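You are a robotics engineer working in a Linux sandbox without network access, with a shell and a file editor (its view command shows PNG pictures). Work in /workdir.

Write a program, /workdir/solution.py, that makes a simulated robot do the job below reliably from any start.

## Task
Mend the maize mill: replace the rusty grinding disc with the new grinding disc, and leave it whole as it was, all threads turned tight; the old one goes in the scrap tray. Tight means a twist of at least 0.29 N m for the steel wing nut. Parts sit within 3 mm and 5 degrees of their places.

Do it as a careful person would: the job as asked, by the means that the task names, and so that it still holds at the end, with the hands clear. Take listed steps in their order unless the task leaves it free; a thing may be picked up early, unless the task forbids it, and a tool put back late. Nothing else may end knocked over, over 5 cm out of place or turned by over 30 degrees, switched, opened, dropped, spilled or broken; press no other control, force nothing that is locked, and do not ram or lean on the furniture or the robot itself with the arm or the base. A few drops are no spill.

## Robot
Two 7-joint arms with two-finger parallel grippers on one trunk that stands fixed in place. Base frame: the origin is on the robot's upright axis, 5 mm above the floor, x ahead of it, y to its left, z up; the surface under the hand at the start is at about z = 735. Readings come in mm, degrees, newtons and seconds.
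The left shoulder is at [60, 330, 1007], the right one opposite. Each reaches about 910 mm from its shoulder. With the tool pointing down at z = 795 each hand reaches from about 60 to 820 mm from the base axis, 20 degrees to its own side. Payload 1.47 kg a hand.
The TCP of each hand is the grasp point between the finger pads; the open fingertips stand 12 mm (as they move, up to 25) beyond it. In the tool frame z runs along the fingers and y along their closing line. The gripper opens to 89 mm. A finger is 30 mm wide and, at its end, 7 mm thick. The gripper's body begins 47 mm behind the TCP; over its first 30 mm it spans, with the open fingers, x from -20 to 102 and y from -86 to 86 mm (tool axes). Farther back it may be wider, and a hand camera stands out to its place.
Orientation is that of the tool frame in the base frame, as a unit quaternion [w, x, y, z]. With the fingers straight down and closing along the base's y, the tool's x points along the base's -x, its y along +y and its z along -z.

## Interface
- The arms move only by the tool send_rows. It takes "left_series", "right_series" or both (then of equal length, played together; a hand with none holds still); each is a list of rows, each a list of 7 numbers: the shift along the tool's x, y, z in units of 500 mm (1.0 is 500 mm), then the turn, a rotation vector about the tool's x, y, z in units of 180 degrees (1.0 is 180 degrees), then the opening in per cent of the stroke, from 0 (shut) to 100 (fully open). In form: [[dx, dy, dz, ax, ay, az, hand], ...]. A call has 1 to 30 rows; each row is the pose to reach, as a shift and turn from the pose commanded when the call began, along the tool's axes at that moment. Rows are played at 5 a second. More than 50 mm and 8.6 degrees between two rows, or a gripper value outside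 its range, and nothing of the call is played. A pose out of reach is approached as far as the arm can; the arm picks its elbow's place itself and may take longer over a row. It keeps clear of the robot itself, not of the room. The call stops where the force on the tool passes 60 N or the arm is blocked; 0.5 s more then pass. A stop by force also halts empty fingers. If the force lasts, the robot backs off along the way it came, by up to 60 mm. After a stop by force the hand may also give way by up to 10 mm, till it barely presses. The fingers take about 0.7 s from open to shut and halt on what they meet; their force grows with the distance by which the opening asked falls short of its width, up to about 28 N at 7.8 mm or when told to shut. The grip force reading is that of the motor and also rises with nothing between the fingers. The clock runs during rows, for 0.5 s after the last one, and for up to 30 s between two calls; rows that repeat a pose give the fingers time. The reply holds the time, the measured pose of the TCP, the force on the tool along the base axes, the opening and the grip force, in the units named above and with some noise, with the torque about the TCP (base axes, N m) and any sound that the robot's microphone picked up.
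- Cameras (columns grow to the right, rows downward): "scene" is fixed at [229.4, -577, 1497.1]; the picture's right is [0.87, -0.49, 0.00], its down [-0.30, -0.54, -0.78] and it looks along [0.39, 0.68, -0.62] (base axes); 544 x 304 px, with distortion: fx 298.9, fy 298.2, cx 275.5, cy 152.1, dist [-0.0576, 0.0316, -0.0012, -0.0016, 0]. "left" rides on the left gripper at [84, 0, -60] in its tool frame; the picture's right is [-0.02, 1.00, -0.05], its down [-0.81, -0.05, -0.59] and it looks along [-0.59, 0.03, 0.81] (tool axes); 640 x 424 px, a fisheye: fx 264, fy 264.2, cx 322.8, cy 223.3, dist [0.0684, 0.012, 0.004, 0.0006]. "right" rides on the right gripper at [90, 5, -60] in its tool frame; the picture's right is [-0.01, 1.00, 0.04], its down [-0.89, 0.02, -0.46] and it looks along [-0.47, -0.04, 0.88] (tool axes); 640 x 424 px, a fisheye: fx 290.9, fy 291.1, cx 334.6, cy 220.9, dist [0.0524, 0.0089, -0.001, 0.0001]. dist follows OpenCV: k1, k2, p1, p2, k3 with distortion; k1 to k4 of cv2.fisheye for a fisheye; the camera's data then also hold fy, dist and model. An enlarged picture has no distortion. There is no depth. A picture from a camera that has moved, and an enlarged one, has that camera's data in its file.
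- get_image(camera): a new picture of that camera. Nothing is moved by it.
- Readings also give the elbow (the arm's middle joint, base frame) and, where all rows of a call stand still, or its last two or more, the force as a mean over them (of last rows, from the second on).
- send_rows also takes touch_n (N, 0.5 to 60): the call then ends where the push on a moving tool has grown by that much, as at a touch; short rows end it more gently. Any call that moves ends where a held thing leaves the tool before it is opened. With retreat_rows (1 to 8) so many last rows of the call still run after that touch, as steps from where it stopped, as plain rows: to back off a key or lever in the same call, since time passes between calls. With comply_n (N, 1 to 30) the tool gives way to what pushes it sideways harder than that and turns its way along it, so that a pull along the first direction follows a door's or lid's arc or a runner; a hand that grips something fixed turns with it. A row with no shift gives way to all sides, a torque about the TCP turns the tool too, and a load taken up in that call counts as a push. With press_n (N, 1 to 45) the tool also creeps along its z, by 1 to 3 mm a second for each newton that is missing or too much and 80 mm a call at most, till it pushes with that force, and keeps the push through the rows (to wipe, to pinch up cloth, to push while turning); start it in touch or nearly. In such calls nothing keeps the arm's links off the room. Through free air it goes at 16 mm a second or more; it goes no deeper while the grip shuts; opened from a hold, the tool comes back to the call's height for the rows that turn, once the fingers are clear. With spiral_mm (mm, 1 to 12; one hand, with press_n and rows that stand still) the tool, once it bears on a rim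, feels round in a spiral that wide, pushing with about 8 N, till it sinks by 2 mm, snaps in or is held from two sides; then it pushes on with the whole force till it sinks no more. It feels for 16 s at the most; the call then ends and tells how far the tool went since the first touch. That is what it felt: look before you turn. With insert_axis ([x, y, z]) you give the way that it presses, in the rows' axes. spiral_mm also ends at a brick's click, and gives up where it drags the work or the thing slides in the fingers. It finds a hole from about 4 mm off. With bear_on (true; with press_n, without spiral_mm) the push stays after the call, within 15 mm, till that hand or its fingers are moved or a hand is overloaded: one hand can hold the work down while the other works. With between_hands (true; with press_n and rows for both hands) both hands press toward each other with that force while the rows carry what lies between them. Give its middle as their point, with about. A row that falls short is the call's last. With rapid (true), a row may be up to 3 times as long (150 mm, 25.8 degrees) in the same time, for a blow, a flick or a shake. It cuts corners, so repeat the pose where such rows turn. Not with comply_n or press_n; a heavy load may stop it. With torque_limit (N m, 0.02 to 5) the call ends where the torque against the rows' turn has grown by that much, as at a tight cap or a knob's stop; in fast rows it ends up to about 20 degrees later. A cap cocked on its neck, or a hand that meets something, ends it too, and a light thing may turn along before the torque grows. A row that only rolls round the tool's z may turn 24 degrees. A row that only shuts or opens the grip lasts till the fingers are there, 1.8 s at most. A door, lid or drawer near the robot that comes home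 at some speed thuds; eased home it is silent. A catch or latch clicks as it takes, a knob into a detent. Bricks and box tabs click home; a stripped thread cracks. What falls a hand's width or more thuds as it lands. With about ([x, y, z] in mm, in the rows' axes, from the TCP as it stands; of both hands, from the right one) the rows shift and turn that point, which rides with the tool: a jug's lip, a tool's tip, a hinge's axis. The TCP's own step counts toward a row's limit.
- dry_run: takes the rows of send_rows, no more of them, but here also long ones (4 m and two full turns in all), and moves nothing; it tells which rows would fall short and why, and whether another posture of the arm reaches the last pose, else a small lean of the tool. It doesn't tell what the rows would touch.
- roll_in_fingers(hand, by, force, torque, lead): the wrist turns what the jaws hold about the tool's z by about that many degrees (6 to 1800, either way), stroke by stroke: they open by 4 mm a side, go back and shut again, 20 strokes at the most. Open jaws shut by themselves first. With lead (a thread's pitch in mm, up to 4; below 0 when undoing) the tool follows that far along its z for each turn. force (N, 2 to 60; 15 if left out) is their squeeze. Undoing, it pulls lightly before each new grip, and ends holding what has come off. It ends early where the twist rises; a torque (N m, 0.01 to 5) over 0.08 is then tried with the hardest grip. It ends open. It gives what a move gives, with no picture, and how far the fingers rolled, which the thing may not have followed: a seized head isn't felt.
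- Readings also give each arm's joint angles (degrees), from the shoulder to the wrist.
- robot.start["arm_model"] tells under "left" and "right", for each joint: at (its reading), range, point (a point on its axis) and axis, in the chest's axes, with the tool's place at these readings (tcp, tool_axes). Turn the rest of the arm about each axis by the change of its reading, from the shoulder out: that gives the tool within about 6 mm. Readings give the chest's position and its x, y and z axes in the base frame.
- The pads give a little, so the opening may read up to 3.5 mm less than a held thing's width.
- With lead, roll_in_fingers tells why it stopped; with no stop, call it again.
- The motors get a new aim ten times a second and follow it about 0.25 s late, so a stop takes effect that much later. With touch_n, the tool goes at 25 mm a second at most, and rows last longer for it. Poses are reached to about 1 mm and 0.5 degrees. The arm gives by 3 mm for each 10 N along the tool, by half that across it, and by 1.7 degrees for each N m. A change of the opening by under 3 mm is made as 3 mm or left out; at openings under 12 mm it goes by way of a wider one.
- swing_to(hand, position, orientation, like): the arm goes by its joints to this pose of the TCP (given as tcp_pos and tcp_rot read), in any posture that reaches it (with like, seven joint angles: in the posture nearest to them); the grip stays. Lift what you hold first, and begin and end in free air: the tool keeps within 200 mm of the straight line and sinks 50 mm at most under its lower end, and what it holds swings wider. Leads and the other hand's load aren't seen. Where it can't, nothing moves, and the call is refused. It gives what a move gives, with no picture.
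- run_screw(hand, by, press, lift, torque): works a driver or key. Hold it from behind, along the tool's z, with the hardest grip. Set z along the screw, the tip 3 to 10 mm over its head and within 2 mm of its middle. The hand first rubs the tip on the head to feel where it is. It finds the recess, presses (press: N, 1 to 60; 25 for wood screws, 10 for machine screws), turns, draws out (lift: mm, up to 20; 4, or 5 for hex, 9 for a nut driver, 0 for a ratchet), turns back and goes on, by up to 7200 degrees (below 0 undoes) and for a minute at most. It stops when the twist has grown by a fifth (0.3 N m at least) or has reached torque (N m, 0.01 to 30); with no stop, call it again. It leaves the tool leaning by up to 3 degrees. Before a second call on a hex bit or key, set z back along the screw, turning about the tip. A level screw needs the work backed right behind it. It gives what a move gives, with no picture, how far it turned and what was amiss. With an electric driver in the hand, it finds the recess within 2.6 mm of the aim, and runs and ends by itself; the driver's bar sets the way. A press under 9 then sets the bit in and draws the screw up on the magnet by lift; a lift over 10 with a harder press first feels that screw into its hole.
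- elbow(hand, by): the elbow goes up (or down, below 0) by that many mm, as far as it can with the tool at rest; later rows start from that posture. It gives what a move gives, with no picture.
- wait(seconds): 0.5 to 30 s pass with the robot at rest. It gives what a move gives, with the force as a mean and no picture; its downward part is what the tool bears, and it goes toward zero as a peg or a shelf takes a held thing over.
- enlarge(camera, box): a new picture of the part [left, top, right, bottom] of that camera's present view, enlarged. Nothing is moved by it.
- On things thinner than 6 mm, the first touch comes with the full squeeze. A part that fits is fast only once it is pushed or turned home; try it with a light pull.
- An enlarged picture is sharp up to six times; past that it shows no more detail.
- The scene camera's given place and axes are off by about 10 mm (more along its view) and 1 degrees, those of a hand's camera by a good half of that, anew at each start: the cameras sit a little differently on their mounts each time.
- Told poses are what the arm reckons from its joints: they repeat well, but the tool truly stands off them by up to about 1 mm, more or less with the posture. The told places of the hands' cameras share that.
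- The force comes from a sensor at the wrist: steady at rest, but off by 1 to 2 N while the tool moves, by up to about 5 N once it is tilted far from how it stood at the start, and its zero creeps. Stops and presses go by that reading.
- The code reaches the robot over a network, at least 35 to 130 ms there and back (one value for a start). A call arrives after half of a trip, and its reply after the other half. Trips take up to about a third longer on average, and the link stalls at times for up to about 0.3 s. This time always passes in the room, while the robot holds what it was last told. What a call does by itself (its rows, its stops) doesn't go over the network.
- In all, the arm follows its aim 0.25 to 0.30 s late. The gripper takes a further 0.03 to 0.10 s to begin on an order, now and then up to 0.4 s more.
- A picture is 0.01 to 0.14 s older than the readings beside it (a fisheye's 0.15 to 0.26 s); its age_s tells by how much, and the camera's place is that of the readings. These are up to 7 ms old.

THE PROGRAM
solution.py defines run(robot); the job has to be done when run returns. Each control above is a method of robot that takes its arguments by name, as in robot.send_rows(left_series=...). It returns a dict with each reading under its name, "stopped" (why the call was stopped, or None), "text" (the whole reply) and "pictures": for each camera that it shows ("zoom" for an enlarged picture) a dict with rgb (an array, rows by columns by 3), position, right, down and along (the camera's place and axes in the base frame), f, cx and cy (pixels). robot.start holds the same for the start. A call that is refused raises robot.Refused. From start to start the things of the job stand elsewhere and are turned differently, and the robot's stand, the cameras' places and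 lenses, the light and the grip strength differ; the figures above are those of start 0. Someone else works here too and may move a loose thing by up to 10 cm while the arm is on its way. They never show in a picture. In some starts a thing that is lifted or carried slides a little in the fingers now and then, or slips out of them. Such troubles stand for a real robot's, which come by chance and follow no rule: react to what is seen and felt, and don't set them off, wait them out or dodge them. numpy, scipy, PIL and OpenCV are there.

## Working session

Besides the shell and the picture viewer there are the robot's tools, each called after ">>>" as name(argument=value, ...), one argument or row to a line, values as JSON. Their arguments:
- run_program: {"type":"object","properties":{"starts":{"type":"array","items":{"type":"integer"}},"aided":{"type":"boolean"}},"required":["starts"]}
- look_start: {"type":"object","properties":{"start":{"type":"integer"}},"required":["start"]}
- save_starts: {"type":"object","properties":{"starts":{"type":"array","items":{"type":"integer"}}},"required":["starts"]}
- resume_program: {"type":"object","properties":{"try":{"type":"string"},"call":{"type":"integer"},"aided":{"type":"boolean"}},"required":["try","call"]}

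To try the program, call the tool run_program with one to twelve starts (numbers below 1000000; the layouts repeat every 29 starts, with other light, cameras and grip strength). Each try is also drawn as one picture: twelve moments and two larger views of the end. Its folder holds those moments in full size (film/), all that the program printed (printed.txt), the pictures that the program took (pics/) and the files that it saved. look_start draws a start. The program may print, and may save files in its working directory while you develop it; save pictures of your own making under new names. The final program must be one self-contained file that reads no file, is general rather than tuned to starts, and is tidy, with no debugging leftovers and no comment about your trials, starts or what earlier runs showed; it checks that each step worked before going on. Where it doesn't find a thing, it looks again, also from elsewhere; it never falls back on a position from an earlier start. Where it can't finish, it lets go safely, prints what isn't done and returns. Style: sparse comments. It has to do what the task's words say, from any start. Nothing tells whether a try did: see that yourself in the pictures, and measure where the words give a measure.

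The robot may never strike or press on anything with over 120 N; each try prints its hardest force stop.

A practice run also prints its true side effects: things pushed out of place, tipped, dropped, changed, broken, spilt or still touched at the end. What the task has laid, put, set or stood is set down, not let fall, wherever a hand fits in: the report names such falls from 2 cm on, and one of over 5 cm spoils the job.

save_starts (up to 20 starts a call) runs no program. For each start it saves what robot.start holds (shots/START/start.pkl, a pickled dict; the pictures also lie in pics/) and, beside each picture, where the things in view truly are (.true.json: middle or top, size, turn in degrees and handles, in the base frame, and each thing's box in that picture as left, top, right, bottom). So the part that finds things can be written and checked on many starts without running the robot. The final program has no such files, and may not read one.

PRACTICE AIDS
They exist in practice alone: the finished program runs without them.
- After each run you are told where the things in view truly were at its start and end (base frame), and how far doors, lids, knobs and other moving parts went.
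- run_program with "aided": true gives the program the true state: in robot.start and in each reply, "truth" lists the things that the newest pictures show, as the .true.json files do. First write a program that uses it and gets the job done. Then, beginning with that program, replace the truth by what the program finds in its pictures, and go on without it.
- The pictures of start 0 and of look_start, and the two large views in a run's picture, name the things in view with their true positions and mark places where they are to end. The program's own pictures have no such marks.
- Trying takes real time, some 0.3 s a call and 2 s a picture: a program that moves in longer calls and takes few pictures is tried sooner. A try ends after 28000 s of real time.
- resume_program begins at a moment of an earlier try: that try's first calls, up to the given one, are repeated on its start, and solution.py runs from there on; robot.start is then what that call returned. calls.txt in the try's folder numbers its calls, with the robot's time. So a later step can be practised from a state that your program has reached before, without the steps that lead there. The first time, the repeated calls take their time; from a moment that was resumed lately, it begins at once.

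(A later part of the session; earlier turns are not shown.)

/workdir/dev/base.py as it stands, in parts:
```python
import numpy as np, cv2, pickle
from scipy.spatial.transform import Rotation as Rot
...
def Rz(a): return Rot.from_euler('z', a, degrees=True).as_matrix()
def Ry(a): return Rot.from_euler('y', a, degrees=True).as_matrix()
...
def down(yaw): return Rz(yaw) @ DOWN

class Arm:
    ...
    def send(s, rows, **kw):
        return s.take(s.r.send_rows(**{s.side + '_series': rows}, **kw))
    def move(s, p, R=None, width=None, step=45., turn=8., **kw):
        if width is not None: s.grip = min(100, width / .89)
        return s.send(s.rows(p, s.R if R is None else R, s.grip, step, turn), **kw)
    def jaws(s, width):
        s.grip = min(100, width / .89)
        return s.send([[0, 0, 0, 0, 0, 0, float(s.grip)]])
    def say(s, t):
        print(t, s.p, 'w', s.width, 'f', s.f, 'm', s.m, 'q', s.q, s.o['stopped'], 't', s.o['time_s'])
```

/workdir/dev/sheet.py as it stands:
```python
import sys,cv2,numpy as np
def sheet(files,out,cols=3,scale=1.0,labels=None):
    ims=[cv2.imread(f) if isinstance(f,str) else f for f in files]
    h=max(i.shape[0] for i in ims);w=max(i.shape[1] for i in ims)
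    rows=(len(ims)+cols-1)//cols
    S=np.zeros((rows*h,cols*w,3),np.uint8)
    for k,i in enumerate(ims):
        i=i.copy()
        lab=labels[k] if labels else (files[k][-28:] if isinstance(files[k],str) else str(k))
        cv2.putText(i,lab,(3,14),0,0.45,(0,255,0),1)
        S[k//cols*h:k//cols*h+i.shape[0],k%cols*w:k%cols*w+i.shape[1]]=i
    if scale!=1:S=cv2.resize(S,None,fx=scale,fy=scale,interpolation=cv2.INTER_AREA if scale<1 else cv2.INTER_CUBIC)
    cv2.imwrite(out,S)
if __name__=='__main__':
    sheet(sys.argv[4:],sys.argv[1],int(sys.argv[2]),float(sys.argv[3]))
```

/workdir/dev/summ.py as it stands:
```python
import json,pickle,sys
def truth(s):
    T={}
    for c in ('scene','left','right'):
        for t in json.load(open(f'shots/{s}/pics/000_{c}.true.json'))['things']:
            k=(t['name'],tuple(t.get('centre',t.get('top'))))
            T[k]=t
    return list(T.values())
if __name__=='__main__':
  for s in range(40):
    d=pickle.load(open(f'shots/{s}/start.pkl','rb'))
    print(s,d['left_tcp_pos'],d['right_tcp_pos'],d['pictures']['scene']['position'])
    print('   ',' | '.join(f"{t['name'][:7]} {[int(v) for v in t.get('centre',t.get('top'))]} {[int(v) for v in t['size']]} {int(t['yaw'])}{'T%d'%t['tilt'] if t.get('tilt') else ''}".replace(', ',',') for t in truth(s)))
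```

>>> run_program(
  starts=[0],
  aided=true,
)

```text
start 0: the program ran to its end; ended at 14 s after 23 calls; force stops 0; side effects: none; picture: runs/003_start0/film.png
truly, at the start (base frame, mm): new grinding disc middle [625.0, 311.0, 747.0], turned -102.0 degrees; brass thrust cup middle [656.0, 82.0, 887.0], turned -93.0 degrees; mill bridge middle [656.0, 82.0, 914.0], turned -93.0 degrees; steel wing nut middle [584.0, 87.0, 918.0], turned -93.0 degrees; steel wing nut middle [728.0, 78.0, 919.0], turned -158.0 degrees; rusty grinding disc middle [656.0, 82.0, 866.0], turned -93.0 degrees; scrap top [636.0, -217.0, 739.0], turned -96.0 degrees
truly, at the end (base frame, mm): new grinding disc middle [625.0, 311.0, 747.0], turned -102.0 degrees; brass thrust cup middle [656.0, 82.0, 887.0], turned -93.0 degrees; mill bridge middle [656.0, 82.0, 914.0], turned -93.0 degrees; steel wing nut middle [584.0, 87.0, 918.0], turned -93.0 degrees; steel wing nut middle [728.0, 78.0, 919.0], turned -158.0 degrees; rusty grinding disc middle [656.0, 82.0, 866.0], turned -93.0 degrees; scrap top [636.0, -217.0, 739.0], turned -96.0 degrees; press pillar middle [758.0, -38.0, 780.0], turned 85.0 degrees; leaflet middle [923.0, 261.0, 875.0], turned -86.0 degrees; blue plastic beaker middle [845.0, -150.0, 783.0], turned 59.0 degrees; scrap tray middle [636.0, -217.0, 749.0], turned -96.0 degrees
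002, 0.415, 0.91, -0.004]
left_ft_force: [-0.3, -0.2, 0.2]
left_moment: [0.04, -0.05, 0.0]
left_grip_width: 88.7
left_grasp_force: 0.0
left_joint angles: [-17.0, 76.4, 119.0, 66.3, -87.9, 121.3, -175.6]
left_elbow: [340.2, 368.0, 1101.0]
left hand out of reach, approached as far as the arm can: row 1 (row 1: joint 7 at its end (1 is at the shoulder); short by 11.0 mm and 8.0 degrees)
right_tcp_pos: [330.6, -329.0, 1128.2]
right_tcp_rot: [0.0, 0.0, 1.0, 0.0]
right_ft_force: [-0.1, -0.2, -0.4]
right_moment: [0.02, -0.02, 0.0]
right_grip_width: 88.7
right_grasp_force: 0.0
right_joint angles: [47.0, -45.8, -26.1, 122.5, -18.7, 99.6, -155.1]
right_elbow: [-44.0, -474.8, 1245.0]
left joints allow a turn about the tool's z of: [0.0, -350.0]
chest position: [-0.1, -0.0, 1006.9]
chest axes: [[1.0, 0.0, 0.0], [0.0, 1.0, 0.0], [0.0, 0.0, 1.0]] []
{'position': array([ 565.3,  182.3, 1096.2]), 'right': array([0.7678, 0.6388, 0.0485]), 'down': array([ 0.4923, -0.6367,  0.5934]), 'along': array([ 0.41  , -0.4318, -0.8034]), 'f': 647.0, 'cx': 328.2, 'cy': 329.1, 'age_s': 0.173, 'rgb': (640, 640, 3)} 2.45 times; it has an f, cx and cy of its own
look [ 620.3  119.8 1035.8] w 88.7 f [-0.2  0.   0. ] m [ 0.01 -0.03  0.  ] q [-16.5, 78.2, 121.5, 66.8, -90.5, 123.0, -175.4] None t 13.9
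time_s: 13.9
left_tcp_pos: [620.3, 119.8, 1035.8]
left_tcp_rot: [0.002, 0.415, 0.91, -0.004]
left_ft_force: [-0.2, 0.0, 0.0]
left_moment: [0.01, -0.03, 0.0]
left_grip_width: 88.7
left_grasp_force: 0.1
left_joint angles: [-16.5, 78.2, 121.5, 66.8, -90.5, 123.0, -175.4]
left_elbow: [342.1, 367.0, 1094.1]
left hand out of reach, approached as far as the arm can: row 1 (row 1: joint 7 at its end (1 is at the shoulder); short by 41.0 mm and 6.0 degrees)
right_tcp_pos: [330.5, -329.0, 1128.2]
right_tcp_rot: [0.0, 0.0, 1.0, 0.0]
right_ft_force: [-0.1, -0.1, -0.3]
right_moment: [0.01, -0.01, 0.0]
right_grip_width: 88.7
right_grasp_force: 0.0
right_joint angles: [47.0, -45.8, -26.1, 122.5, -18.7, 99.6, -155.1]
right_elbow: [-44.0, -474.8, 1245.0]
left joints allow a turn about the tool's z of: [0.0, -350.0]
chest position: [-0.1, -0.0, 1006.9]
chest axes: [[1.0, 0.0, 0.0], [0.0, 1.0, 0.0], [0.0, 0.0, 1.0]] []
{'position': array([ 565. ,  183.6, 1094.9]), 'right': array([0.7681, 0.6386, 0.048 ]), 'down': array([ 0.4923, -0.6367,  0.5937]), 'along': array([ 0.4096, -0.4323, -0.8033]), 'f': 1372.1, 'cx': 335.2, 'cy': 310.3, 'age_s': 0.172, 'rgb': (640, 640, 3)} 5.20 times; it has an f, cx and cy of its own
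```

```bash
cd /workdir; ls runs runs/003_start0 runs/003_start0/pics; grep -E "^look|reach" runs/003_start0/printed.txt; cut -c1-150 runs/003_start0/calls.txt
```

```text
runs:
003_start0

runs/003_start0:
calls.txt
film
film.png
pics
printed.txt
solution.py

runs/003_start0/pics:
000_left.json
000_left.png
000_right.json
000_right.png
000_scene.json
000_scene.png
003_left.json
003_left.png
004_zoom.json
004_zoom.png
005_zoom.json
005_zoom.png
006_zoom.json
006_zoom.png
007_zoom.json
007_zoom.png
008_zoom.json
008_zoom.png
011_left.json
011_left.png
012_zoom.json
012_zoom.png
014_left.json
014_left.png
015_zoom.json
015_zoom.png
018_left.json
018_left.png
019_zoom.json
019_zoom.png
021_left.json
021_left.png
022_zoom.json
022_zoom.png
024_left.json
024_left.png
025_zoom.json
025_zoom.png
look [ 601.2  237.8 1057.1] w 88.7 f [-0.2 -0.1  0. ] m [ 0.01 -0.05  0.01] q [39.1, -1.5, -28.0, 110.1, -5.5, 51.8, -166.5] None t 4.5
look [ 587.2   75.7 1039.9] w 88.7 f [0.  0.5 0.1] m [-0.06 -0.01  0.  ] q [40.4, 23.0, -19.5, 76.2, 7.4, 81.9, -158.5] None t 6.6
look [ 619.9  114.6 1038.7] w 88.7 f [-0.3  0.1 -0.2] m [ 0.   -0.04  0.01] q [-17.2, 74.1, 116.0, 65.7, -85.1, 119.6, -175.0] None t 9.9
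left hand out of reach, approached as far as the arm can: row 7 (row 7: joint 7 at its end (1 is at the shoulder); short by 4.0 mm and 4.0 degrees)
look [ 621.2  118.9 1036.8] w 88.7 f [-0.3 -0.4  0.2] m [ 0.06 -0.04 -0.01] q [-17.1, 76.4, 119.0, 66.2, -87.9, 121.3, -175.6] None t 11.8
left hand out of reach, approached as far as the arm can: row 1 (row 1: joint 7 at its end (1 is at the shoulder); short by 13.0 mm and 7.0 degrees)
look [ 621.1  118.5 1036.7] w 88.7 f [-0.3 -0.2  0.2] m [ 0.04 -0.05  0.  ] q [-17.0, 76.4, 119.0, 66.3, -87.9, 121.3, -175.6] None t 12.8
left hand out of reach, approached as far as the arm can: row 1 (row 1: joint 7 at its end (1 is at the shoulder); short by 11.0 mm and 8.0 degrees)
look [ 620.3  119.8 1035.8] w 88.7 f [-0.2  0.   0. ] m [ 0.01 -0.03  0.  ] q [-16.5, 78.2, 121.5, 66.8, -90.5, 123.0, -175.4] None t 13.9
left hand out of reach, approached as far as the arm can: row 1 (row 1: joint 7 at its end (1 is at the shoulder); short by 41.0 mm and 6.0 degrees)
1 2.5 s send_rows
2 4.5 s send_rows
3 4.6 s get_image
4 4.7 s enlarge
5 4.8 s enlarge
6 4.9 s enlarge
7 5.0 s enlarge
8 5.1 s enlarge
9 6.6 s send_rows
10 6.7 s get_image
11 6.8 s enlarge
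12 9.9 s send_rows
13 10.0 s get_image
14 10.1 s enlarge
15 11.8 s send_rows
16 11.8 s get_image
17 11.9 s enlarge
18 12.8 s send_rows
19 12.9 s get_image
20 13.0 s enlarge
21 13.9 s send_rows
22 14.0 s get_image
23 14.1 s enlarge
```

```bash
cd /workdir; python3 dev/sheet.py dev/s.jpg 3 1 runs/003_start0/pics/{004,005,006,007,008,012}_zoom.png; python3 -c "
import cv2;i=cv2.imread('dev/s.jpg');cv2.imwrite('dev/s.jpg',i[::-1,::-1])"
```

```text
(no output)
```

View /workdir/dev/s.jpg

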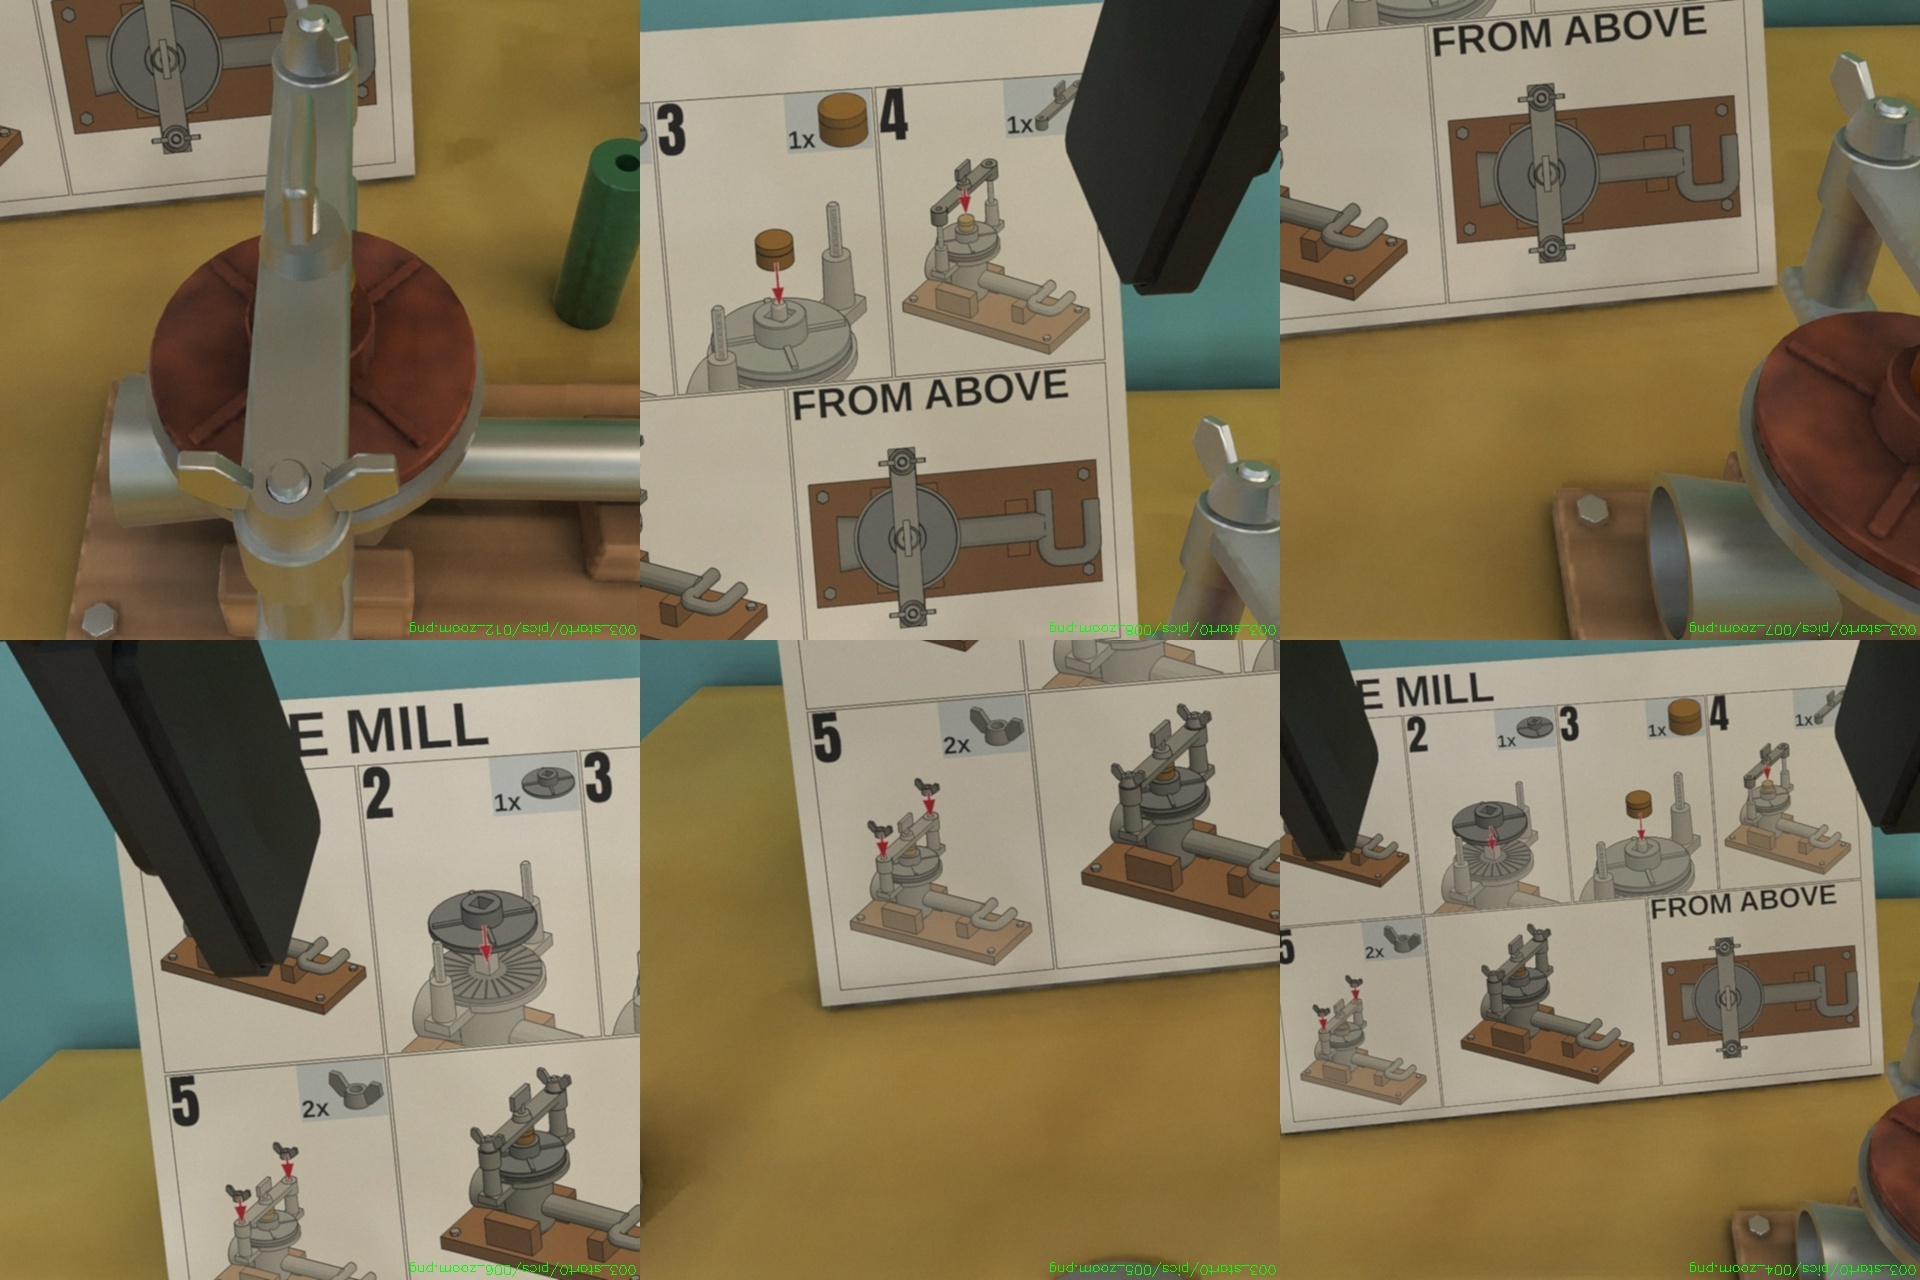

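View /workdir/runs/003_start0/pics/019_zoom.png

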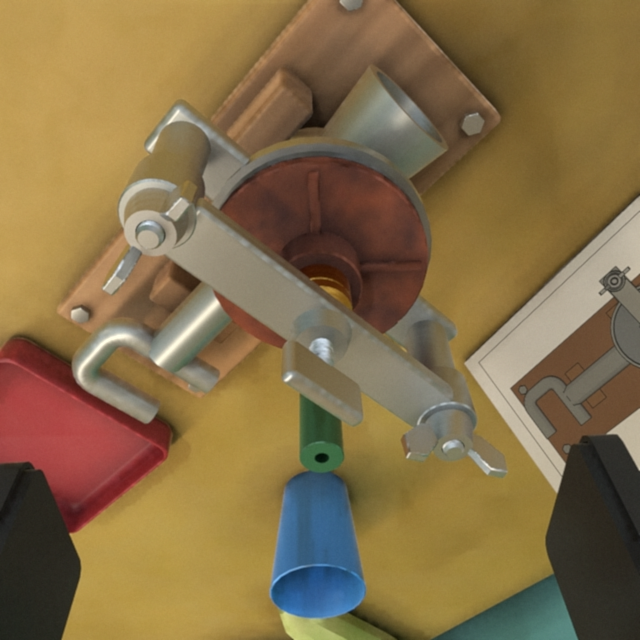

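```bash
cd /workdir; cat > dev/reach.py <<'E'
import sys; sys.path.insert(0,'dev')
from summ import truth
import numpy as np,pickle
d=pickle.load(open('shots/0/start.pkl','rb'))
for side in ('left','right'):
    m=d['arm_model'][side];P=np.array(m['point'])
    print(np.linalg.norm(P[3]-P[1]),np.linalg.norm(P[5]-P[3]),np.linalg.norm((P[6]-P[5])[:2]),P[5][2]-m['tcp'][2])
def marg(p,s,dz=0):
    z=p[2]+dz+246.8-1007
    return np.sqrt(648.8**2-z*z)+76-np.hypot(p[0]-60,p[1]-330*s)
for s in range(29):
    T=truth(s)
    nuts=sorted([t['centre'] for t in T if 'nut' in t['name']])
    nd=[t['centre'] for t in T if 'new' in t['name']][0]
    br=[t['centre'] for t in T if 'bridge' in t['name']][0]
    tr=[t['top'] for t in T if t['name']=='scrap'][0]
    print(s,'far nut L %4.0f R %4.0f | bridge+70 L %4.0f R %4.0f | new L %4.0f R %4.0f | tray L %4.0f R %4.0f'%(marg(nuts[1],1,15),marg(nuts[1],-1,15),marg(br,1,90),marg(br,-1,90),marg(nd,1,20),marg(nd,-1,20),marg(tr,1,40),marg(tr,-1,40)))
for s in range(0,40,2):
    d=pickle.load(open(f'shots/{s}/start.pkl','rb'))
    o=''
    for side in('left','right'):
        p=d['pictures'][side];R=np.diag([-1,1,-1])
        o+=f" {np.round(R@(p['position']-d[side+'_tcp_pos']))} {np.round(R@p['along'],2)} {p['f']}"
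    print(s,o,d['chest position'])
E
python3 dev/reach.py
```

```text
297.63296188426443 351.2303090566075 75.94214903464344 246.8
297.6794752750011 351.1866455319735 76.10519036176183 246.7
0 far nut L  -13 R  -82 | bridge+70 L   32 R  -47 | new L  159 R -130 | tray L  -70 R  138
1 far nut L  -27 R  -42 | bridge+70 L    8 R   -6 | new L  198 R   84 | tray L  -67 R  254
2 far nut L  109 R  -93 | bridge+70 L  149 R  -66 | new L  288 R -194 | tray L  -15 R   52
3 far nut L  -13 R  -18 | bridge+70 L   24 R   13 | new L   31 R -123 | tray L  -60 R  172
4 far nut L   14 R  -75 | bridge+70 L   51 R  -38 | new L  225 R  143 | tray L  -92 R   66
5 far nut L    9 R  -86 | bridge+70 L   48 R  -56 | new L  205 R -119 | tray L -139 R   61
6 far nut L    8 R  -60 | bridge+70 L   42 R  -26 | new L  334 R  158 | tray L -103 R  127
7 far nut L   55 R   23 | bridge+70 L   90 R   56 | new L  131 R  -77 | tray L -143 R  112
8 far nut L   11 R  -75 | bridge+70 L   56 R  -45 | new L  -57 R -131 | tray L -117 R   20
9 far nut L   55 R  -56 | bridge+70 L   98 R  -28 | new L  319 R  119 | tray L  -23 R  158
10 far nut L    5 R  -54 | bridge+70 L   48 R  -16 | new L  327 R   34 | tray L  -92 R  125
11 far nut L   21 R  -97 | bridge+70 L   63 R  -68 | new L  281 R  116 | tray L -101 R   72
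12 far nut L   49 R  -34 | bridge+70 L   89 R   -0 | new L  261 R  -17 | tray L  -43 R  199
13 far nut L   43 R -104 | bridge+70 L   82 R  -76 | new L  192 R -125 | tray L   27 R  170
14 far nut L   36 R  -57 | bridge+70 L   78 R  -30 | new L  247 R  124 | tray L  -33 R  148
15 far nut L   10 R  -76 | bridge+70 L   51 R  -46 | new L  270 R   85 | tray L -152 R   31
16 far nut L   52 R  -69 | bridge+70 L   91 R  -36 | new L  -57 R  -80 | tray L   -0 R  165
17 far nut L   80 R  -84 | bridge+70 L  119 R  -52 | new L  226 R  185 | tray L   76 R  248
18 far nut L   35 R  -97 | bridge+70 L   77 R  -71 | new L  252 R   65 | tray L  114 R  235
19 far nut L   12 R  -30 | bridge+70 L   48 R    4 | new L  145 R -173 | tray L -134 R   74
20 far nut L    2 R -117 | bridge+70 L   44 R  -80 | new L  294 R -130 | tray L -127 R   67
21 far nut L   14 R  -59 | bridge+70 L   52 R  -23 | new L  228 R  -41 | tray L   31 R  238
22 far nut L   76 R  -58 | bridge+70 L  115 R  -32 | new L  307 R  210 | tray L  -43 R   62
23 far nut L   61 R  -49 | bridge+70 L   99 R  -25 | new L  359 R   27 | tray L   11 R  221
24 far nut L   38 R   35 | bridge+70 L   74 R   72 | new L  263 R   40 | tray L   -2 R  304
25 far nut L    3 R  -40 | bridge+70 L   41 R   -8 | new L  239 R  -44 | tray L  -19 R  192
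26 far nut L   49 R  -67 | bridge+70 L   90 R  -41 | new L  276 R   25 | tray L  -52 R  132
27 far nut L   22 R  -46 | bridge+70 L   65 R  -11 | new L  259 R  107 | tray L   33 R  275
28 far nut L  -24 R    8 | bridge+70 L   14 R   42 | new L  115 R  262 | tray L -113 R  250
0  [ 84.  -0. -60.] [-0.59  0.03  0.81] 264.0 [ 90.   6. -61.] [-0.46 -0.04  0.88] 290.9 [-0.1, -0.0, 1006.9]
2  [ 95.  -6. -61.] [-0.45  0.03  0.89] 271.6 [ 88.   4. -58.] [-0.55  0.06  0.84] 282.1 [-0.1, 0.2, 1007.0]
4  [ 92.   5. -58.] [-0.48 -0.04  0.87] 305.6 [ 88.  -2. -63.] [-0.52 -0.    0.85] 286.1 [0.1, 0.2, 1007.0]
6  [ 91.   3. -58.] [-0.52 -0.02  0.85] 288.3 [ 90.   4. -62.] [-0.5   0.02  0.87] 301.1 [0.0, 0.1, 1006.9]
8  [ 86.  -4. -60.] [-0.55  0.05  0.83] 266.8 [ 89.  -3. -60.] [-0.44  0.07  0.89] 295.5 [0.1, 0.1, 1006.8]
10  [ 85.   2. -57.] [-0.57  0.06  0.82] 285.5 [ 92.   2. -64.] [-0.48 -0.07  0.87] 298.9 [0.1, 0.1, 1006.9]
12  [ 89.  -4. -60.] [-0.56 -0.02  0.83] 277.3 [ 91.  -2. -61.] [-0.54 -0.04  0.84] 258.3 [-0.1, 0.1, 1007.1]
14  [ 86.   3. -58.] [-0.5   0.02  0.87] 268.8 [ 90.   3. -62.] [-0.57  0.06  0.82] 273.6 [-0.1, 0.1, 1007.0]
16  [ 85.  -1. -58.] [-0.44  0.04  0.9 ] 269.2 [ 86.   3. -60.] [-0.46 -0.04  0.89] 255.8 [-0.0, -0.1, 1007.1]
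18  [ 91.   5. -58.] [-0.47 -0.01  0.88] 267.5 [ 95.   2. -63.] [-0.49  0.07  0.87] 285.4 [0.1, 0.1, 1007.0]
20  [ 92.   6. -57.] [-0.53 -0.01  0.85] 278.3 [ 86.   3. -62.] [-0.49  0.03  0.87] 279.1 [0.1, 0.0, 1007.1]
22  [ 89.  -5. -60.] [-0.47  0.03  0.88] 271.6 [ 89.   1. -60.] [-0.45  0.04  0.89] 281.4 [0.1, 0.1, 1006.9]
24  [ 89.   1. -63.] [-0.48 -0.07  0.87] 286.9 [ 94.   1. -62.] [-0.44 -0.04  0.89] 291.8 [-0.2, 0.1, 1007.2]
26  [ 91.  -6. -58.] [-0.57 -0.06  0.82] 296.7 [ 96.  -6. -64.] [-0.56  0.01  0.83] 289.4 [0.1, -0.1, 1007.0]
28  [ 86.  -5. -58.] [-0.5   0.    0.87] 282.2 [ 94.  -2. -64.] [-0.45 -0.02  0.89] 298.8 [-0.0, 0.1, 1007.0]
30  [ 89.   2. -60.] [-0.51 -0.02  0.86] 255.2 [ 89.  -4. -59.] [-0.52 -0.06  0.85] 264.9 [0.0, -0.0, 1007.0]
32  [ 88.  -4. -60.] [-0.5  -0.06  0.86] 291.1 [ 90.  -2. -58.] [-0.58 -0.04  0.82] 284.7 [-0.0, 0.0, 1006.9]
34  [ 86.  -7. -57.] [-0.57 -0.04  0.82] 259.6 [ 84.  -4. -62.] [-0.58  0.01  0.82] 291.0 [-0.1, -0.1, 1006.8]
36  [ 92.  -2. -61.] [-0.55 -0.07  0.83] 296.0 [ 90.   3. -61.] [-0.52  0.01  0.86] 287.3 [-0.0, -0.1, 1007.0]
38  [ 85.  -2. -58.] [-0.51 -0.04  0.86] 289.3 [ 92.  -6. -58.] [-0.58  0.01  0.82] 269.7 [-0.1, -0.2, 1007.0]
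```

```bash
cd /workdir; cat dev/base.py > solution.py; cat >> solution.py <<'E'

def tip(w): return 12 + np.sqrt(55**2 - (35.465 - (88.7 - w) / 2) ** 2) - 42.04
def run(robot):
    import time
    L = Arm(robot, 'left'); Rr = Arm(robot, 'right')
    T = robot.start['truth']; print(T)
    def nuts(o): return [(t['centre'], t['yaw'], t['tilt']) for t in o['truth'] if 'nut' in t['name']]
    pic = robot.start['pictures']['right']
    cp = Rr.R.T @ (pic['position'] - Rr.p); ca = Rr.R.T @ pic['along']
    def look(target, R, dist):
        Rr.move(np.array(target) - R @ ca * dist - R @ cp, R); Rr.say('look')
    # side view: camera below/behind the fingers
    look([530, 1, 900], Rz(60) @ Ry(-50) @ down(0), 330)
    robot.get_image(camera='right')
    robot.enlarge(camera='right', box=[240, 130, 420, 310])
    n = np.array([500.4, 0.9, 909])
    L.move(n + [0, 0, 70], down(1), 56); L.say('above')
    for i in range(3):
        L.move(n + [0, 0, 70], down(1), 56); L.say('corr')
    L.move(n + [0, 0, 19.5], down(1), touch_n=5); L.say('down')
    L.move(n + [0, 0, 19.5], down(1)); L.say('down')
    for k in range(22):
        t0 = time.time()
        L.jaws(0); L.say('shut')
        rows = [[0, 0, -0.65 * i / 8 / 500, 0, 0, -i / 8, 0] for i in range(1, 9)]
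        try:
            L.send(rows)
        except robot.Refused as e:
            print('refused', e)
            L.send([[0, 0, 0, 0, 0, -i / 8, 0] for i in range(1, 9)] + [[0, 0, -0.65 / 500, 0, 0, -1, 0]])
        L.say('turned')
        if k == 0: print(L.o['text'])
        L.send([[0, 0, -1.5 / 500, 0, 0, 0, 0]] * 3); L.say('pull')
        free = L.f[2] > -1.5
        L.send([[0, 0, 1.5 / 500, 0, 0, 0, 0]])
        if k % 4 == 0 or free:
            o = robot.enlarge(camera='right', box=[240, 130, 420, 310]); print(k, nuts(o))
        if free: break
        L.jaws(56)
        L.send([[0, 0, 0, 0, 0, i / 8, 63] for i in range(1, 9)]); L.say('back')
        print('real', time.time() - t0)
E
```

```text
(no output)
```

>>> run_program(
  starts=[24],
  aided=true,
)

```text
start 24: the program ran to its end; ended at 48 s after 33 calls; force stops 0; side effects: cm nut0 is still touched; picture: runs/004_start24/film.png
truly, at the start (base frame, mm): new grinding disc middle [501.0, 194.0, 744.0], turned -115.0 degrees; brass thrust cup middle [570.0, 2.0, 879.0], turned -89.0 degrees; mill bridge middle [570.0, 2.0, 906.0], turned -89.0 degrees; steel wing nut middle [500.0, 1.0, 909.0], turned -89.0 degrees; steel wing nut middle [640.0, 3.0, 909.0], turned -89.0 degrees; rusty grinding disc middle [570.0, 2.0, 859.0], turned -89.0 degrees; scrap top [476.0, -266.0, 737.0], turned -111.0 degrees
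truly, at the end (base frame, mm): new grinding disc middle [501.0, 194.0, 744.0], turned -115.0 degrees; brass thrust cup middle [570.0, 2.0, 879.0], turned -89.0 degrees; mill bridge middle [570.0, 2.0, 906.0], turned -89.0 degrees; steel wing nut middle [500.0, 1.0, 912.0], turned -89.0 degrees; steel wing nut middle [640.0, 3.0, 909.0], turned -89.0 degrees; rusty grinding disc middle [570.0, 2.0, 859.0], turned -89.0 degrees; scrap top [476.0, -266.0, 737.0], turned -111.0 degrees; scrap tray middle [476.0, -266.0, 746.0], turned -111.0 degrees; leaflet middle [754.0, 335.0, 859.0], turned -78.0 degrees
5.1, 1263.0]
right_tcp_pos: [412.9, -176.6, 1010.0]
right_tcp_rot: [0.366, -0.454, 0.785, 0.209]
right_ft_force: [-0.5, 0.0, 0.9]
right_moment: [-0.05, -0.03, -0.06]
right_grip_width: 88.8
right_grasp_force: 0.1
right_joint angles: [92.1, -114.7, -62.9, 155.2, -80.6, 73.9, -175.4]
right_elbow: [117.0, -604.2, 907.1]
left joints allow a turn about the tool's z of: [210.0, -170.0]
chest position: [-0.2, 0.1, 1007.2]
chest axes: [[1.0, 0.0, 0.0], [0.0, 1.0, 0.0], [0.0, 0.0, 1.0]]
pull [5.001e+02 6.000e-01 9.291e+02] w 42.8 f [ 0.6 -1.5 -2.4] m [ 0.35 -0.01  0.04] q [76.4, 22.8, -45.8, 101.4, 17.8, 63.2, 25.5] None t 18.3
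0 [([500.0, 1.0, 910.0], 91.0, 0), ([640.0, 3.0, 909.0], -89.0, 0)]
back [500.2   1.5 929.3] w 55.6 f [-0.2  0.1  0. ] m [ 0.   -0.01  0.  ] q [53.8, 17.5, -19.4, 102.1, 6.8, 61.1, -147.4] None t 22.8
real 11.666299104690552
shut [499.9   1.  929.1] w 42.8 f [ 0.  -0.3  0.2] m [0.01 0.01 0.  ] q [53.9, 17.5, -19.4, 102.1, 6.7, 61.1, -147.2] None t 24.5
turned [5.004e+02 7.000e-01 9.299e+02] w 42.8 f [ 2.3 -2.5  0. ] m [ 0.24 -0.01  0.02] q [75.8, 22.5, -45.0, 101.3, 17.3, 63.1, 26.1] None t 26.8
pull [5.004e+02 7.000e-01 9.299e+02] w 42.8 f [ 3.  -2.8 -1.8] m [ 0.19 -0.04 -0.01] q [75.8, 22.5, -45.0, 101.4, 17.3, 63.1, 26.1] None t 28.1
back [499.6   1.7 929.9] w 55.6 f [-0.1 -0.1  0. ] m [0.01 0.01 0.01] q [53.2, 17.2, -18.5, 102.4, 6.2, 60.8, -146.9] None t 32.4
real 10.10473084449768
shut [4.998e+02 7.000e-01 9.301e+02] w 42.8 f [ 0.4 -0.5  0.1] m [0.02 0.07 0.  ] q [53.2, 17.3, -18.5, 102.1, 6.3, 61.1, -146.8] None t 34.1
turned [5.004e+02 7.000e-01 9.308e+02] w 42.8 f [ 2.3 -2.6 -0.2] m [ 0.21 -0.07 -0.03] q [76.5, 22.8, -45.9, 101.2, 17.7, 63.4, 25.7] None t 36.4
pull [5.004e+02 8.000e-01 9.308e+02] w 42.8 f [ 3.  -3.5 -2.1] m [ 0.14 -0.11 -0.03] q [76.4, 22.7, -45.9, 101.2, 17.8, 63.4, 25.7] None t 37.7
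back [500.5   2.1 930.3] w 55.6 f [ 0.  -0.2  0. ] m [ 0.04 -0.01  0.01] q [52.1, 17.2, -17.4, 102.2, 6.0, 61.0, -146.7] None t 42.0
real 9.75586986541748
shut [500.    1.  930.5] w 42.8 f [ 0.  -0.3  0. ] m [0.04 0.   0.  ] q [52.3, 17.1, -17.4, 102.3, 5.8, 60.9, -146.6] None t 43.7
turned [5.002e+02 8.000e-01 9.311e+02] w 42.8 f [ 2.6 -2.9 -0.2] m [ 0.35 -0.03 -0.03] q [76.2, 22.5, -45.4, 101.3, 17.4, 63.2, 25.9] None t 46.0
pull [5.002e+02 8.000e-01 9.311e+02] w 42.8 f [ 2.4 -2.6 -0.9] m [ 0.3  -0.04  0.02] q [76.2, 22.4, -45.4, 101.4, 17.4, 63.2, 25.9] None t 47.3
3 [([500.0, 1.0, 912.0], -89.0, 0), ([640.0, 3.0, 909.0], -89.0, 0)]
```

```bash
cd /workdir; sed -i 's/^import numpy as np, cv2, pickle/import numpy as np, cv2, pickle\nnp.set_printoptions(suppress=True, precision=2, linewidth=200)/' dev/base.py; sed -n 2,12p runs/004_start24/printed.txt; ls runs/004_start24/pics/*.png;  python3 dev/sheet.py dev/s.jpg 3 1 runs/004_start24/pics/*_zoom.png
```

```text
look [ 412.9 -176.2 1009.9] w 88.8 f [-0.6 -0.3  0.9] m [-0.03 -0.05 -0.06] q [92.1, -115.1, -63.1, 155.3, -80.7, 73.9, -175.7] None t 2.8
above [5.004e+02 8.000e-01 9.800e+02] w 56.0 f [-0.2  0.2  0. ] m [-0.02 -0.03  0.  ] q [53.5, 15.6, -19.2, 96.1, 5.5, 69.2, -146.1] None t 5.8
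corr [500.3   1.  977.8] w 56.0 f [-0.2  0.   0.2] m [ 0.   -0.03  0.  ] q [53.5, 15.7, -19.1, 96.3, 5.5, 68.8, -146.1] None t 7.5
corr [500.3   1.2 978.5] w 56.0 f [-0.2  0.  -0.2] m [ 0.02 -0.04  0.  ] q [53.5, 15.8, -19.2, 95.9, 5.4, 69.4, -145.7] None t 8.5
corr [5.008e+02 3.000e-01 9.802e+02] w 56.0 f [-0.3  0.  -0.1] m [ 0.   -0.04  0.  ] q [53.4, 15.9, -19.1, 95.6, 5.5, 69.5, -145.8] None t 9.4
down [5.008e+02 9.000e-01 9.280e+02] w 56.0 f [0.  0.  0.3] m [0.01 0.   0.  ] q [52.6, 18.0, -17.9, 101.4, 6.2, 61.7, -146.3] None t 12.1
down [500.2   1.7 929.3] w 56.0 f [ 0.  -0.2  0.1] m [0.03 0.   0.01] q [52.5, 17.4, -17.9, 102.1, 6.2, 61.0, -146.9] None t 13.1
shut [5.001e+02 9.000e-01 9.287e+02] w 42.8 f [ 2.6 -3.3  0.1] m [ 0.01 -0.05 -0.04] q [52.5, 17.4, -17.8, 102.3, 6.2, 60.8, -146.9] None t 14.7
turned [5.001e+02 6.000e-01 9.291e+02] w 42.8 f [-0.4 -0.8  0.1] m [ 0.35 -0.02  0.01] q [76.5, 22.9, -45.9, 101.4, 17.9, 63.2, 25.5] None t 17.0
time_s: 17.0
left_tcp_pos: [500.1, 0.6, 929.1]
runs/004_start24/pics/000_left.png
runs/004_start24/pics/000_right.png
runs/004_start24/pics/000_scene.png
runs/004_start24/pics/002_right.png
runs/004_start24/pics/003_zoom.png
runs/004_start24/pics/017_zoom.png
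runs/004_start24/pics/041_zoom.png
```

View /workdir/dev/s.jpg

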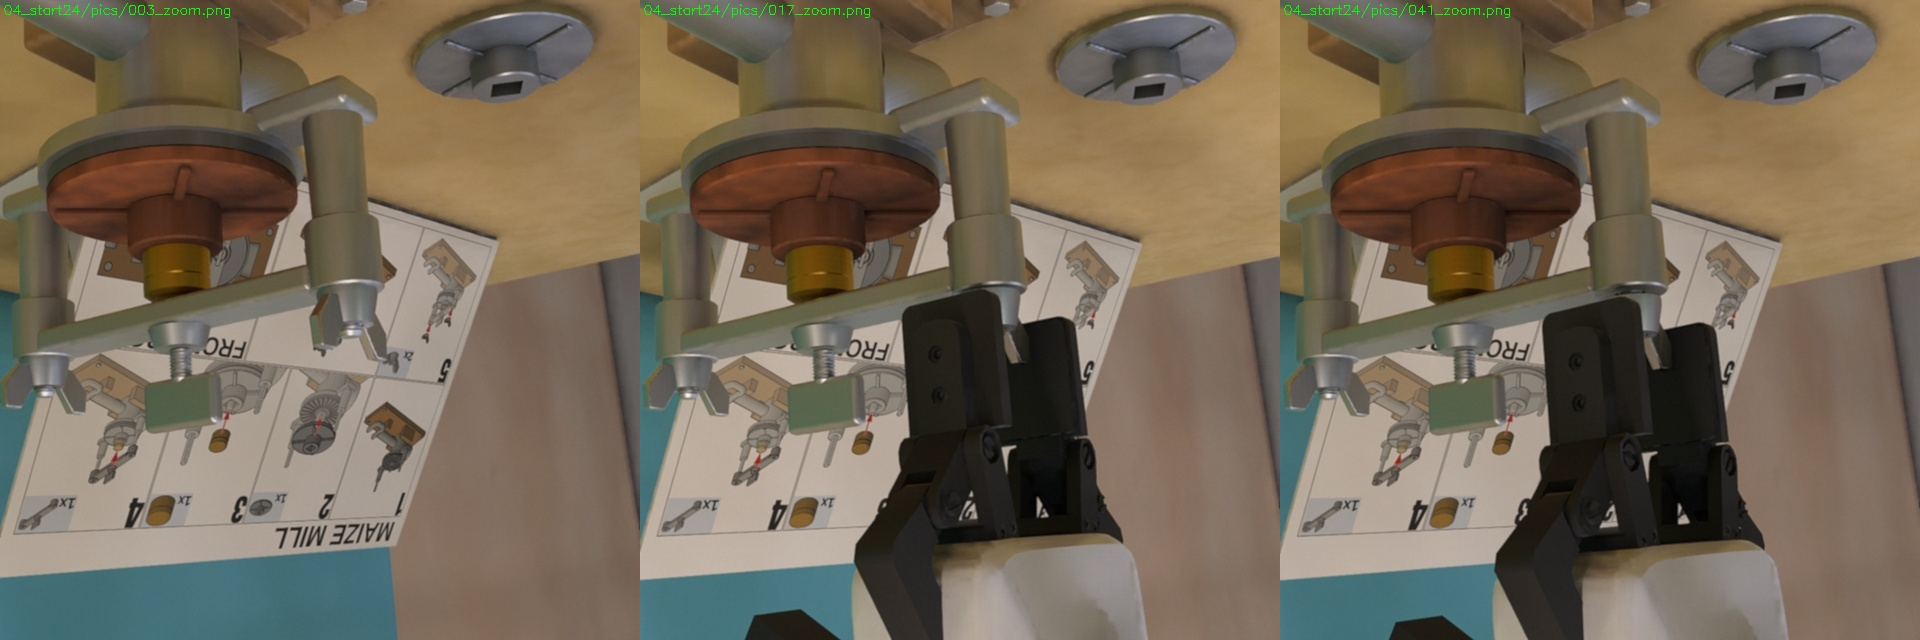

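```bash
cd /workdir; cat dev/base.py > solution.py; cat >> solution.py <<'E'

def run(robot):
    L = Arm(robot, 'left')
    def nuts(o): return [(t['centre'], t['yaw'], t['tilt']) for t in o['truth'] if 'nut' in t['name']][0]
    def extra(o): return [l for l in o['text'].split('\n') if not l.startswith(('left_', 'right_', 'chest', 'time', 'left joints'))]
    for k in range(22):
        L.send([[0, 0, 0, 0, 0, 0, 60]] + [[0, 0, 0, 0, 0, i / 8, 60] for i in range(1, 9)])
        f0 = L.f
        o = robot.enlarge(camera='right', box=[305, 180, 385, 260]); print(k, nuts(o), extra(L.o))
        L.send([[0, 0, 0, 0, 0, 0, 0]] + [[0, 0, -0.75 * i / 8 / 500, 0, 0, -i / 8, 0] for i in range(1, 9)] + [[0, 0, -3.25 / 500, 0, 0, -1, 0]] * 3)
        print('  ', L.p, L.width, L.f - f0, L.m, extra(L.o))
        L.send([[0, 0, 2.5 / 500, 0, 0, 0, 0]])
E
```

```text
(no output)
```

>>> resume_program(
  try="004_start24",
  call=33,
  aided=true,
)

```text
start 24: the program ran to its end; ended at 208 s after 88 calls; force stops 0; side effects: cm nut0 is still touched; picture: runs/005_start24/film.png
truly, at the start (base frame, mm): new grinding disc middle [501.0, 194.0, 744.0], turned -115.0 degrees; brass thrust cup middle [570.0, 2.0, 879.0], turned -89.0 degrees; mill bridge middle [570.0, 2.0, 906.0], turned -89.0 degrees; steel wing nut middle [500.0, 1.0, 909.0], turned -89.0 degrees; steel wing nut middle [640.0, 3.0, 909.0], turned -89.0 degrees; rusty grinding disc middle [570.0, 2.0, 859.0], turned -89.0 degrees; scrap top [476.0, -266.0, 737.0], turned -111.0 degrees
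truly, at the end (base frame, mm): new grinding disc middle [501.0, 194.0, 744.0], turned -115.0 degrees; brass thrust cup middle [570.0, 2.0, 879.0], turned -89.0 degrees; mill bridge middle [570.0, 2.0, 906.0], turned -89.0 degrees; steel wing nut middle [500.0, 1.0, 919.0], turned -90.0 degrees; steel wing nut middle [640.0, 3.0, 909.0], turned -89.0 degrees; rusty grinding disc middle [570.0, 2.0, 859.0], turned -89.0 degrees; scrap top [476.0, -266.0, 737.0], turned -111.0 degrees; scrap tray middle [476.0, -266.0, 746.0], turned -111.0 degrees; leaflet middle [754.0, 335.0, 859.0], turned -78.0 degrees
0 ([500.0, 1.0, 912.0], -89.0, 0) []
   [500.1   0.6 932.7] 42.8 [ 0.9 -1.4 -4.9] [0.21 0.06 0.05] []
1 ([500.0, 1.0, 913.0], 91.0, 0) []
   [500.1   0.6 932.9] 42.8 [ 1.2 -1.3 -4.4] [ 0.22 -0.03  0.03] []
2 ([500.0, 1.0, 913.0], -89.0, 0) []
   [500.    0.7 934. ] 42.8 [ 1.1 -1.6 -5.1] [0.23 0.02 0.05] []
3 ([500.0, 1.0, 914.0], 91.0, 0) []
   [500.4   0.7 934.5] 42.8 [ 2.9 -5.1 -3. ] [ 0.34 -0.04 -0.03] []
4 ([500.0, 1.0, 914.0], -89.0, 0) []
   [499.9   0.9 935.4] 42.8 [ 1.1 -1.6 -4.9] [ 0.14 -0.04  0.05] []
5 ([500.0, 1.0, 915.0], 91.0, 0) []
   [500.1   0.5 936.2] 42.8 [ 4.2 -4.1 -3. ] [ 0.11 -0.14 -0.02] []
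6 ([500.0, 1.0, 916.0], -89.0, 0) []
   [500.3   0.8 936.5] 42.8 [ 4.  -4.1 -4.4] [ 0.14 -0.1  -0.02] []
7 ([500.0, 1.0, 916.0], 92.0, 0) []
   [500.5   0.7 937. ] 42.8 [ 2.5 -3.8 -4.2] [ 0.24 -0.04 -0.01] []
8 ([500.0, 1.0, 917.0], -88.0, 0) []
   [500.    0.9 937.5] 42.8 [ 4.  -4.  -5.6] [ 0.18 -0.03 -0.02] []
9 ([500.0, 1.0, 918.0], 92.0, 0) []
   [500.4   1.7 940.6] 42.8 [ 0.1  0.  -0.4] [0.04 0.05 0.01] []
10 ([500.0, 1.0, 918.0], -88.0, 0) []
   [499.9   1.2 941.7] 42.8 [ 0.4 -0.2 -0.5] [0.05 0.07 0.01] []
11 ([500.0, 1.0, 918.0], 92.0, 0) []
   [499.8   1.2 942.1] 42.8 [ 0.   0.  -0.2] [0.04 0.04 0.01] []
12 ([500.0, 1.0, 918.0], -88.0, 0) []
   [500.5   1.6 942.7] 42.8 [-0.2 -0.1  0.2] [0.04 0.03 0.01] []
13 ([500.0, 1.0, 918.0], 92.0, 0) []
   [500.    1.1 943.4] 42.8 [ 0.1 -0.1 -0.3] [0.04 0.04 0.01] []
14 ([500.0, 1.0, 918.0], -89.0, 0) []
   [500.    1.2 944.2] 42.8 [-0.1  0.  -0.3] [0.04 0.   0.02] []
15 ([501.0, 1.0, 918.0], 91.0, 0) []
   [500.4   1.3 945. ] 42.8 [-0.2  0.1 -0.3] [0.03 0.01 0.01] []
16 ([500.0, 1.0, 918.0], -89.0, 0) []
   [500.4   1.2 945.9] 42.4 [ 0.6  0.1 -0.4] [0.07 0.05 0.01] []
17 ([500.0, 1.0, 918.0], 91.0, 0) []
   [500.4   1.1 946.3] 42.4 [ 0.   0.  -0.4] [0.06 0.03 0.01] []
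18 ([500.0, 1.0, 918.0], -89.0, 0) []
   [500.2   1.4 947.5] 42.4 [-0.1  0.  -0.3] [0.04 0.02 0.  ] []
19 ([500.0, 1.0, 918.0], 91.0, 0) []
   [500.    0.8 948.1] 42.0 [-0.1 -0.1  0. ] [0.05 0.02 0.01] []
20 ([500.0, 1.0, 918.0], -90.0, 0) []
   [499.6   1.3 948.2] 42.0 [-0.2  0.  -0.3] [0.05 0.01 0.01] []
21 ([501.0, 1.0, 918.0], 90.0, 0) []
   [500.1   1.3 949.1] 42.0 [-0.1 -0.5  0.1] [0.04 0.02 0.  ] []
```

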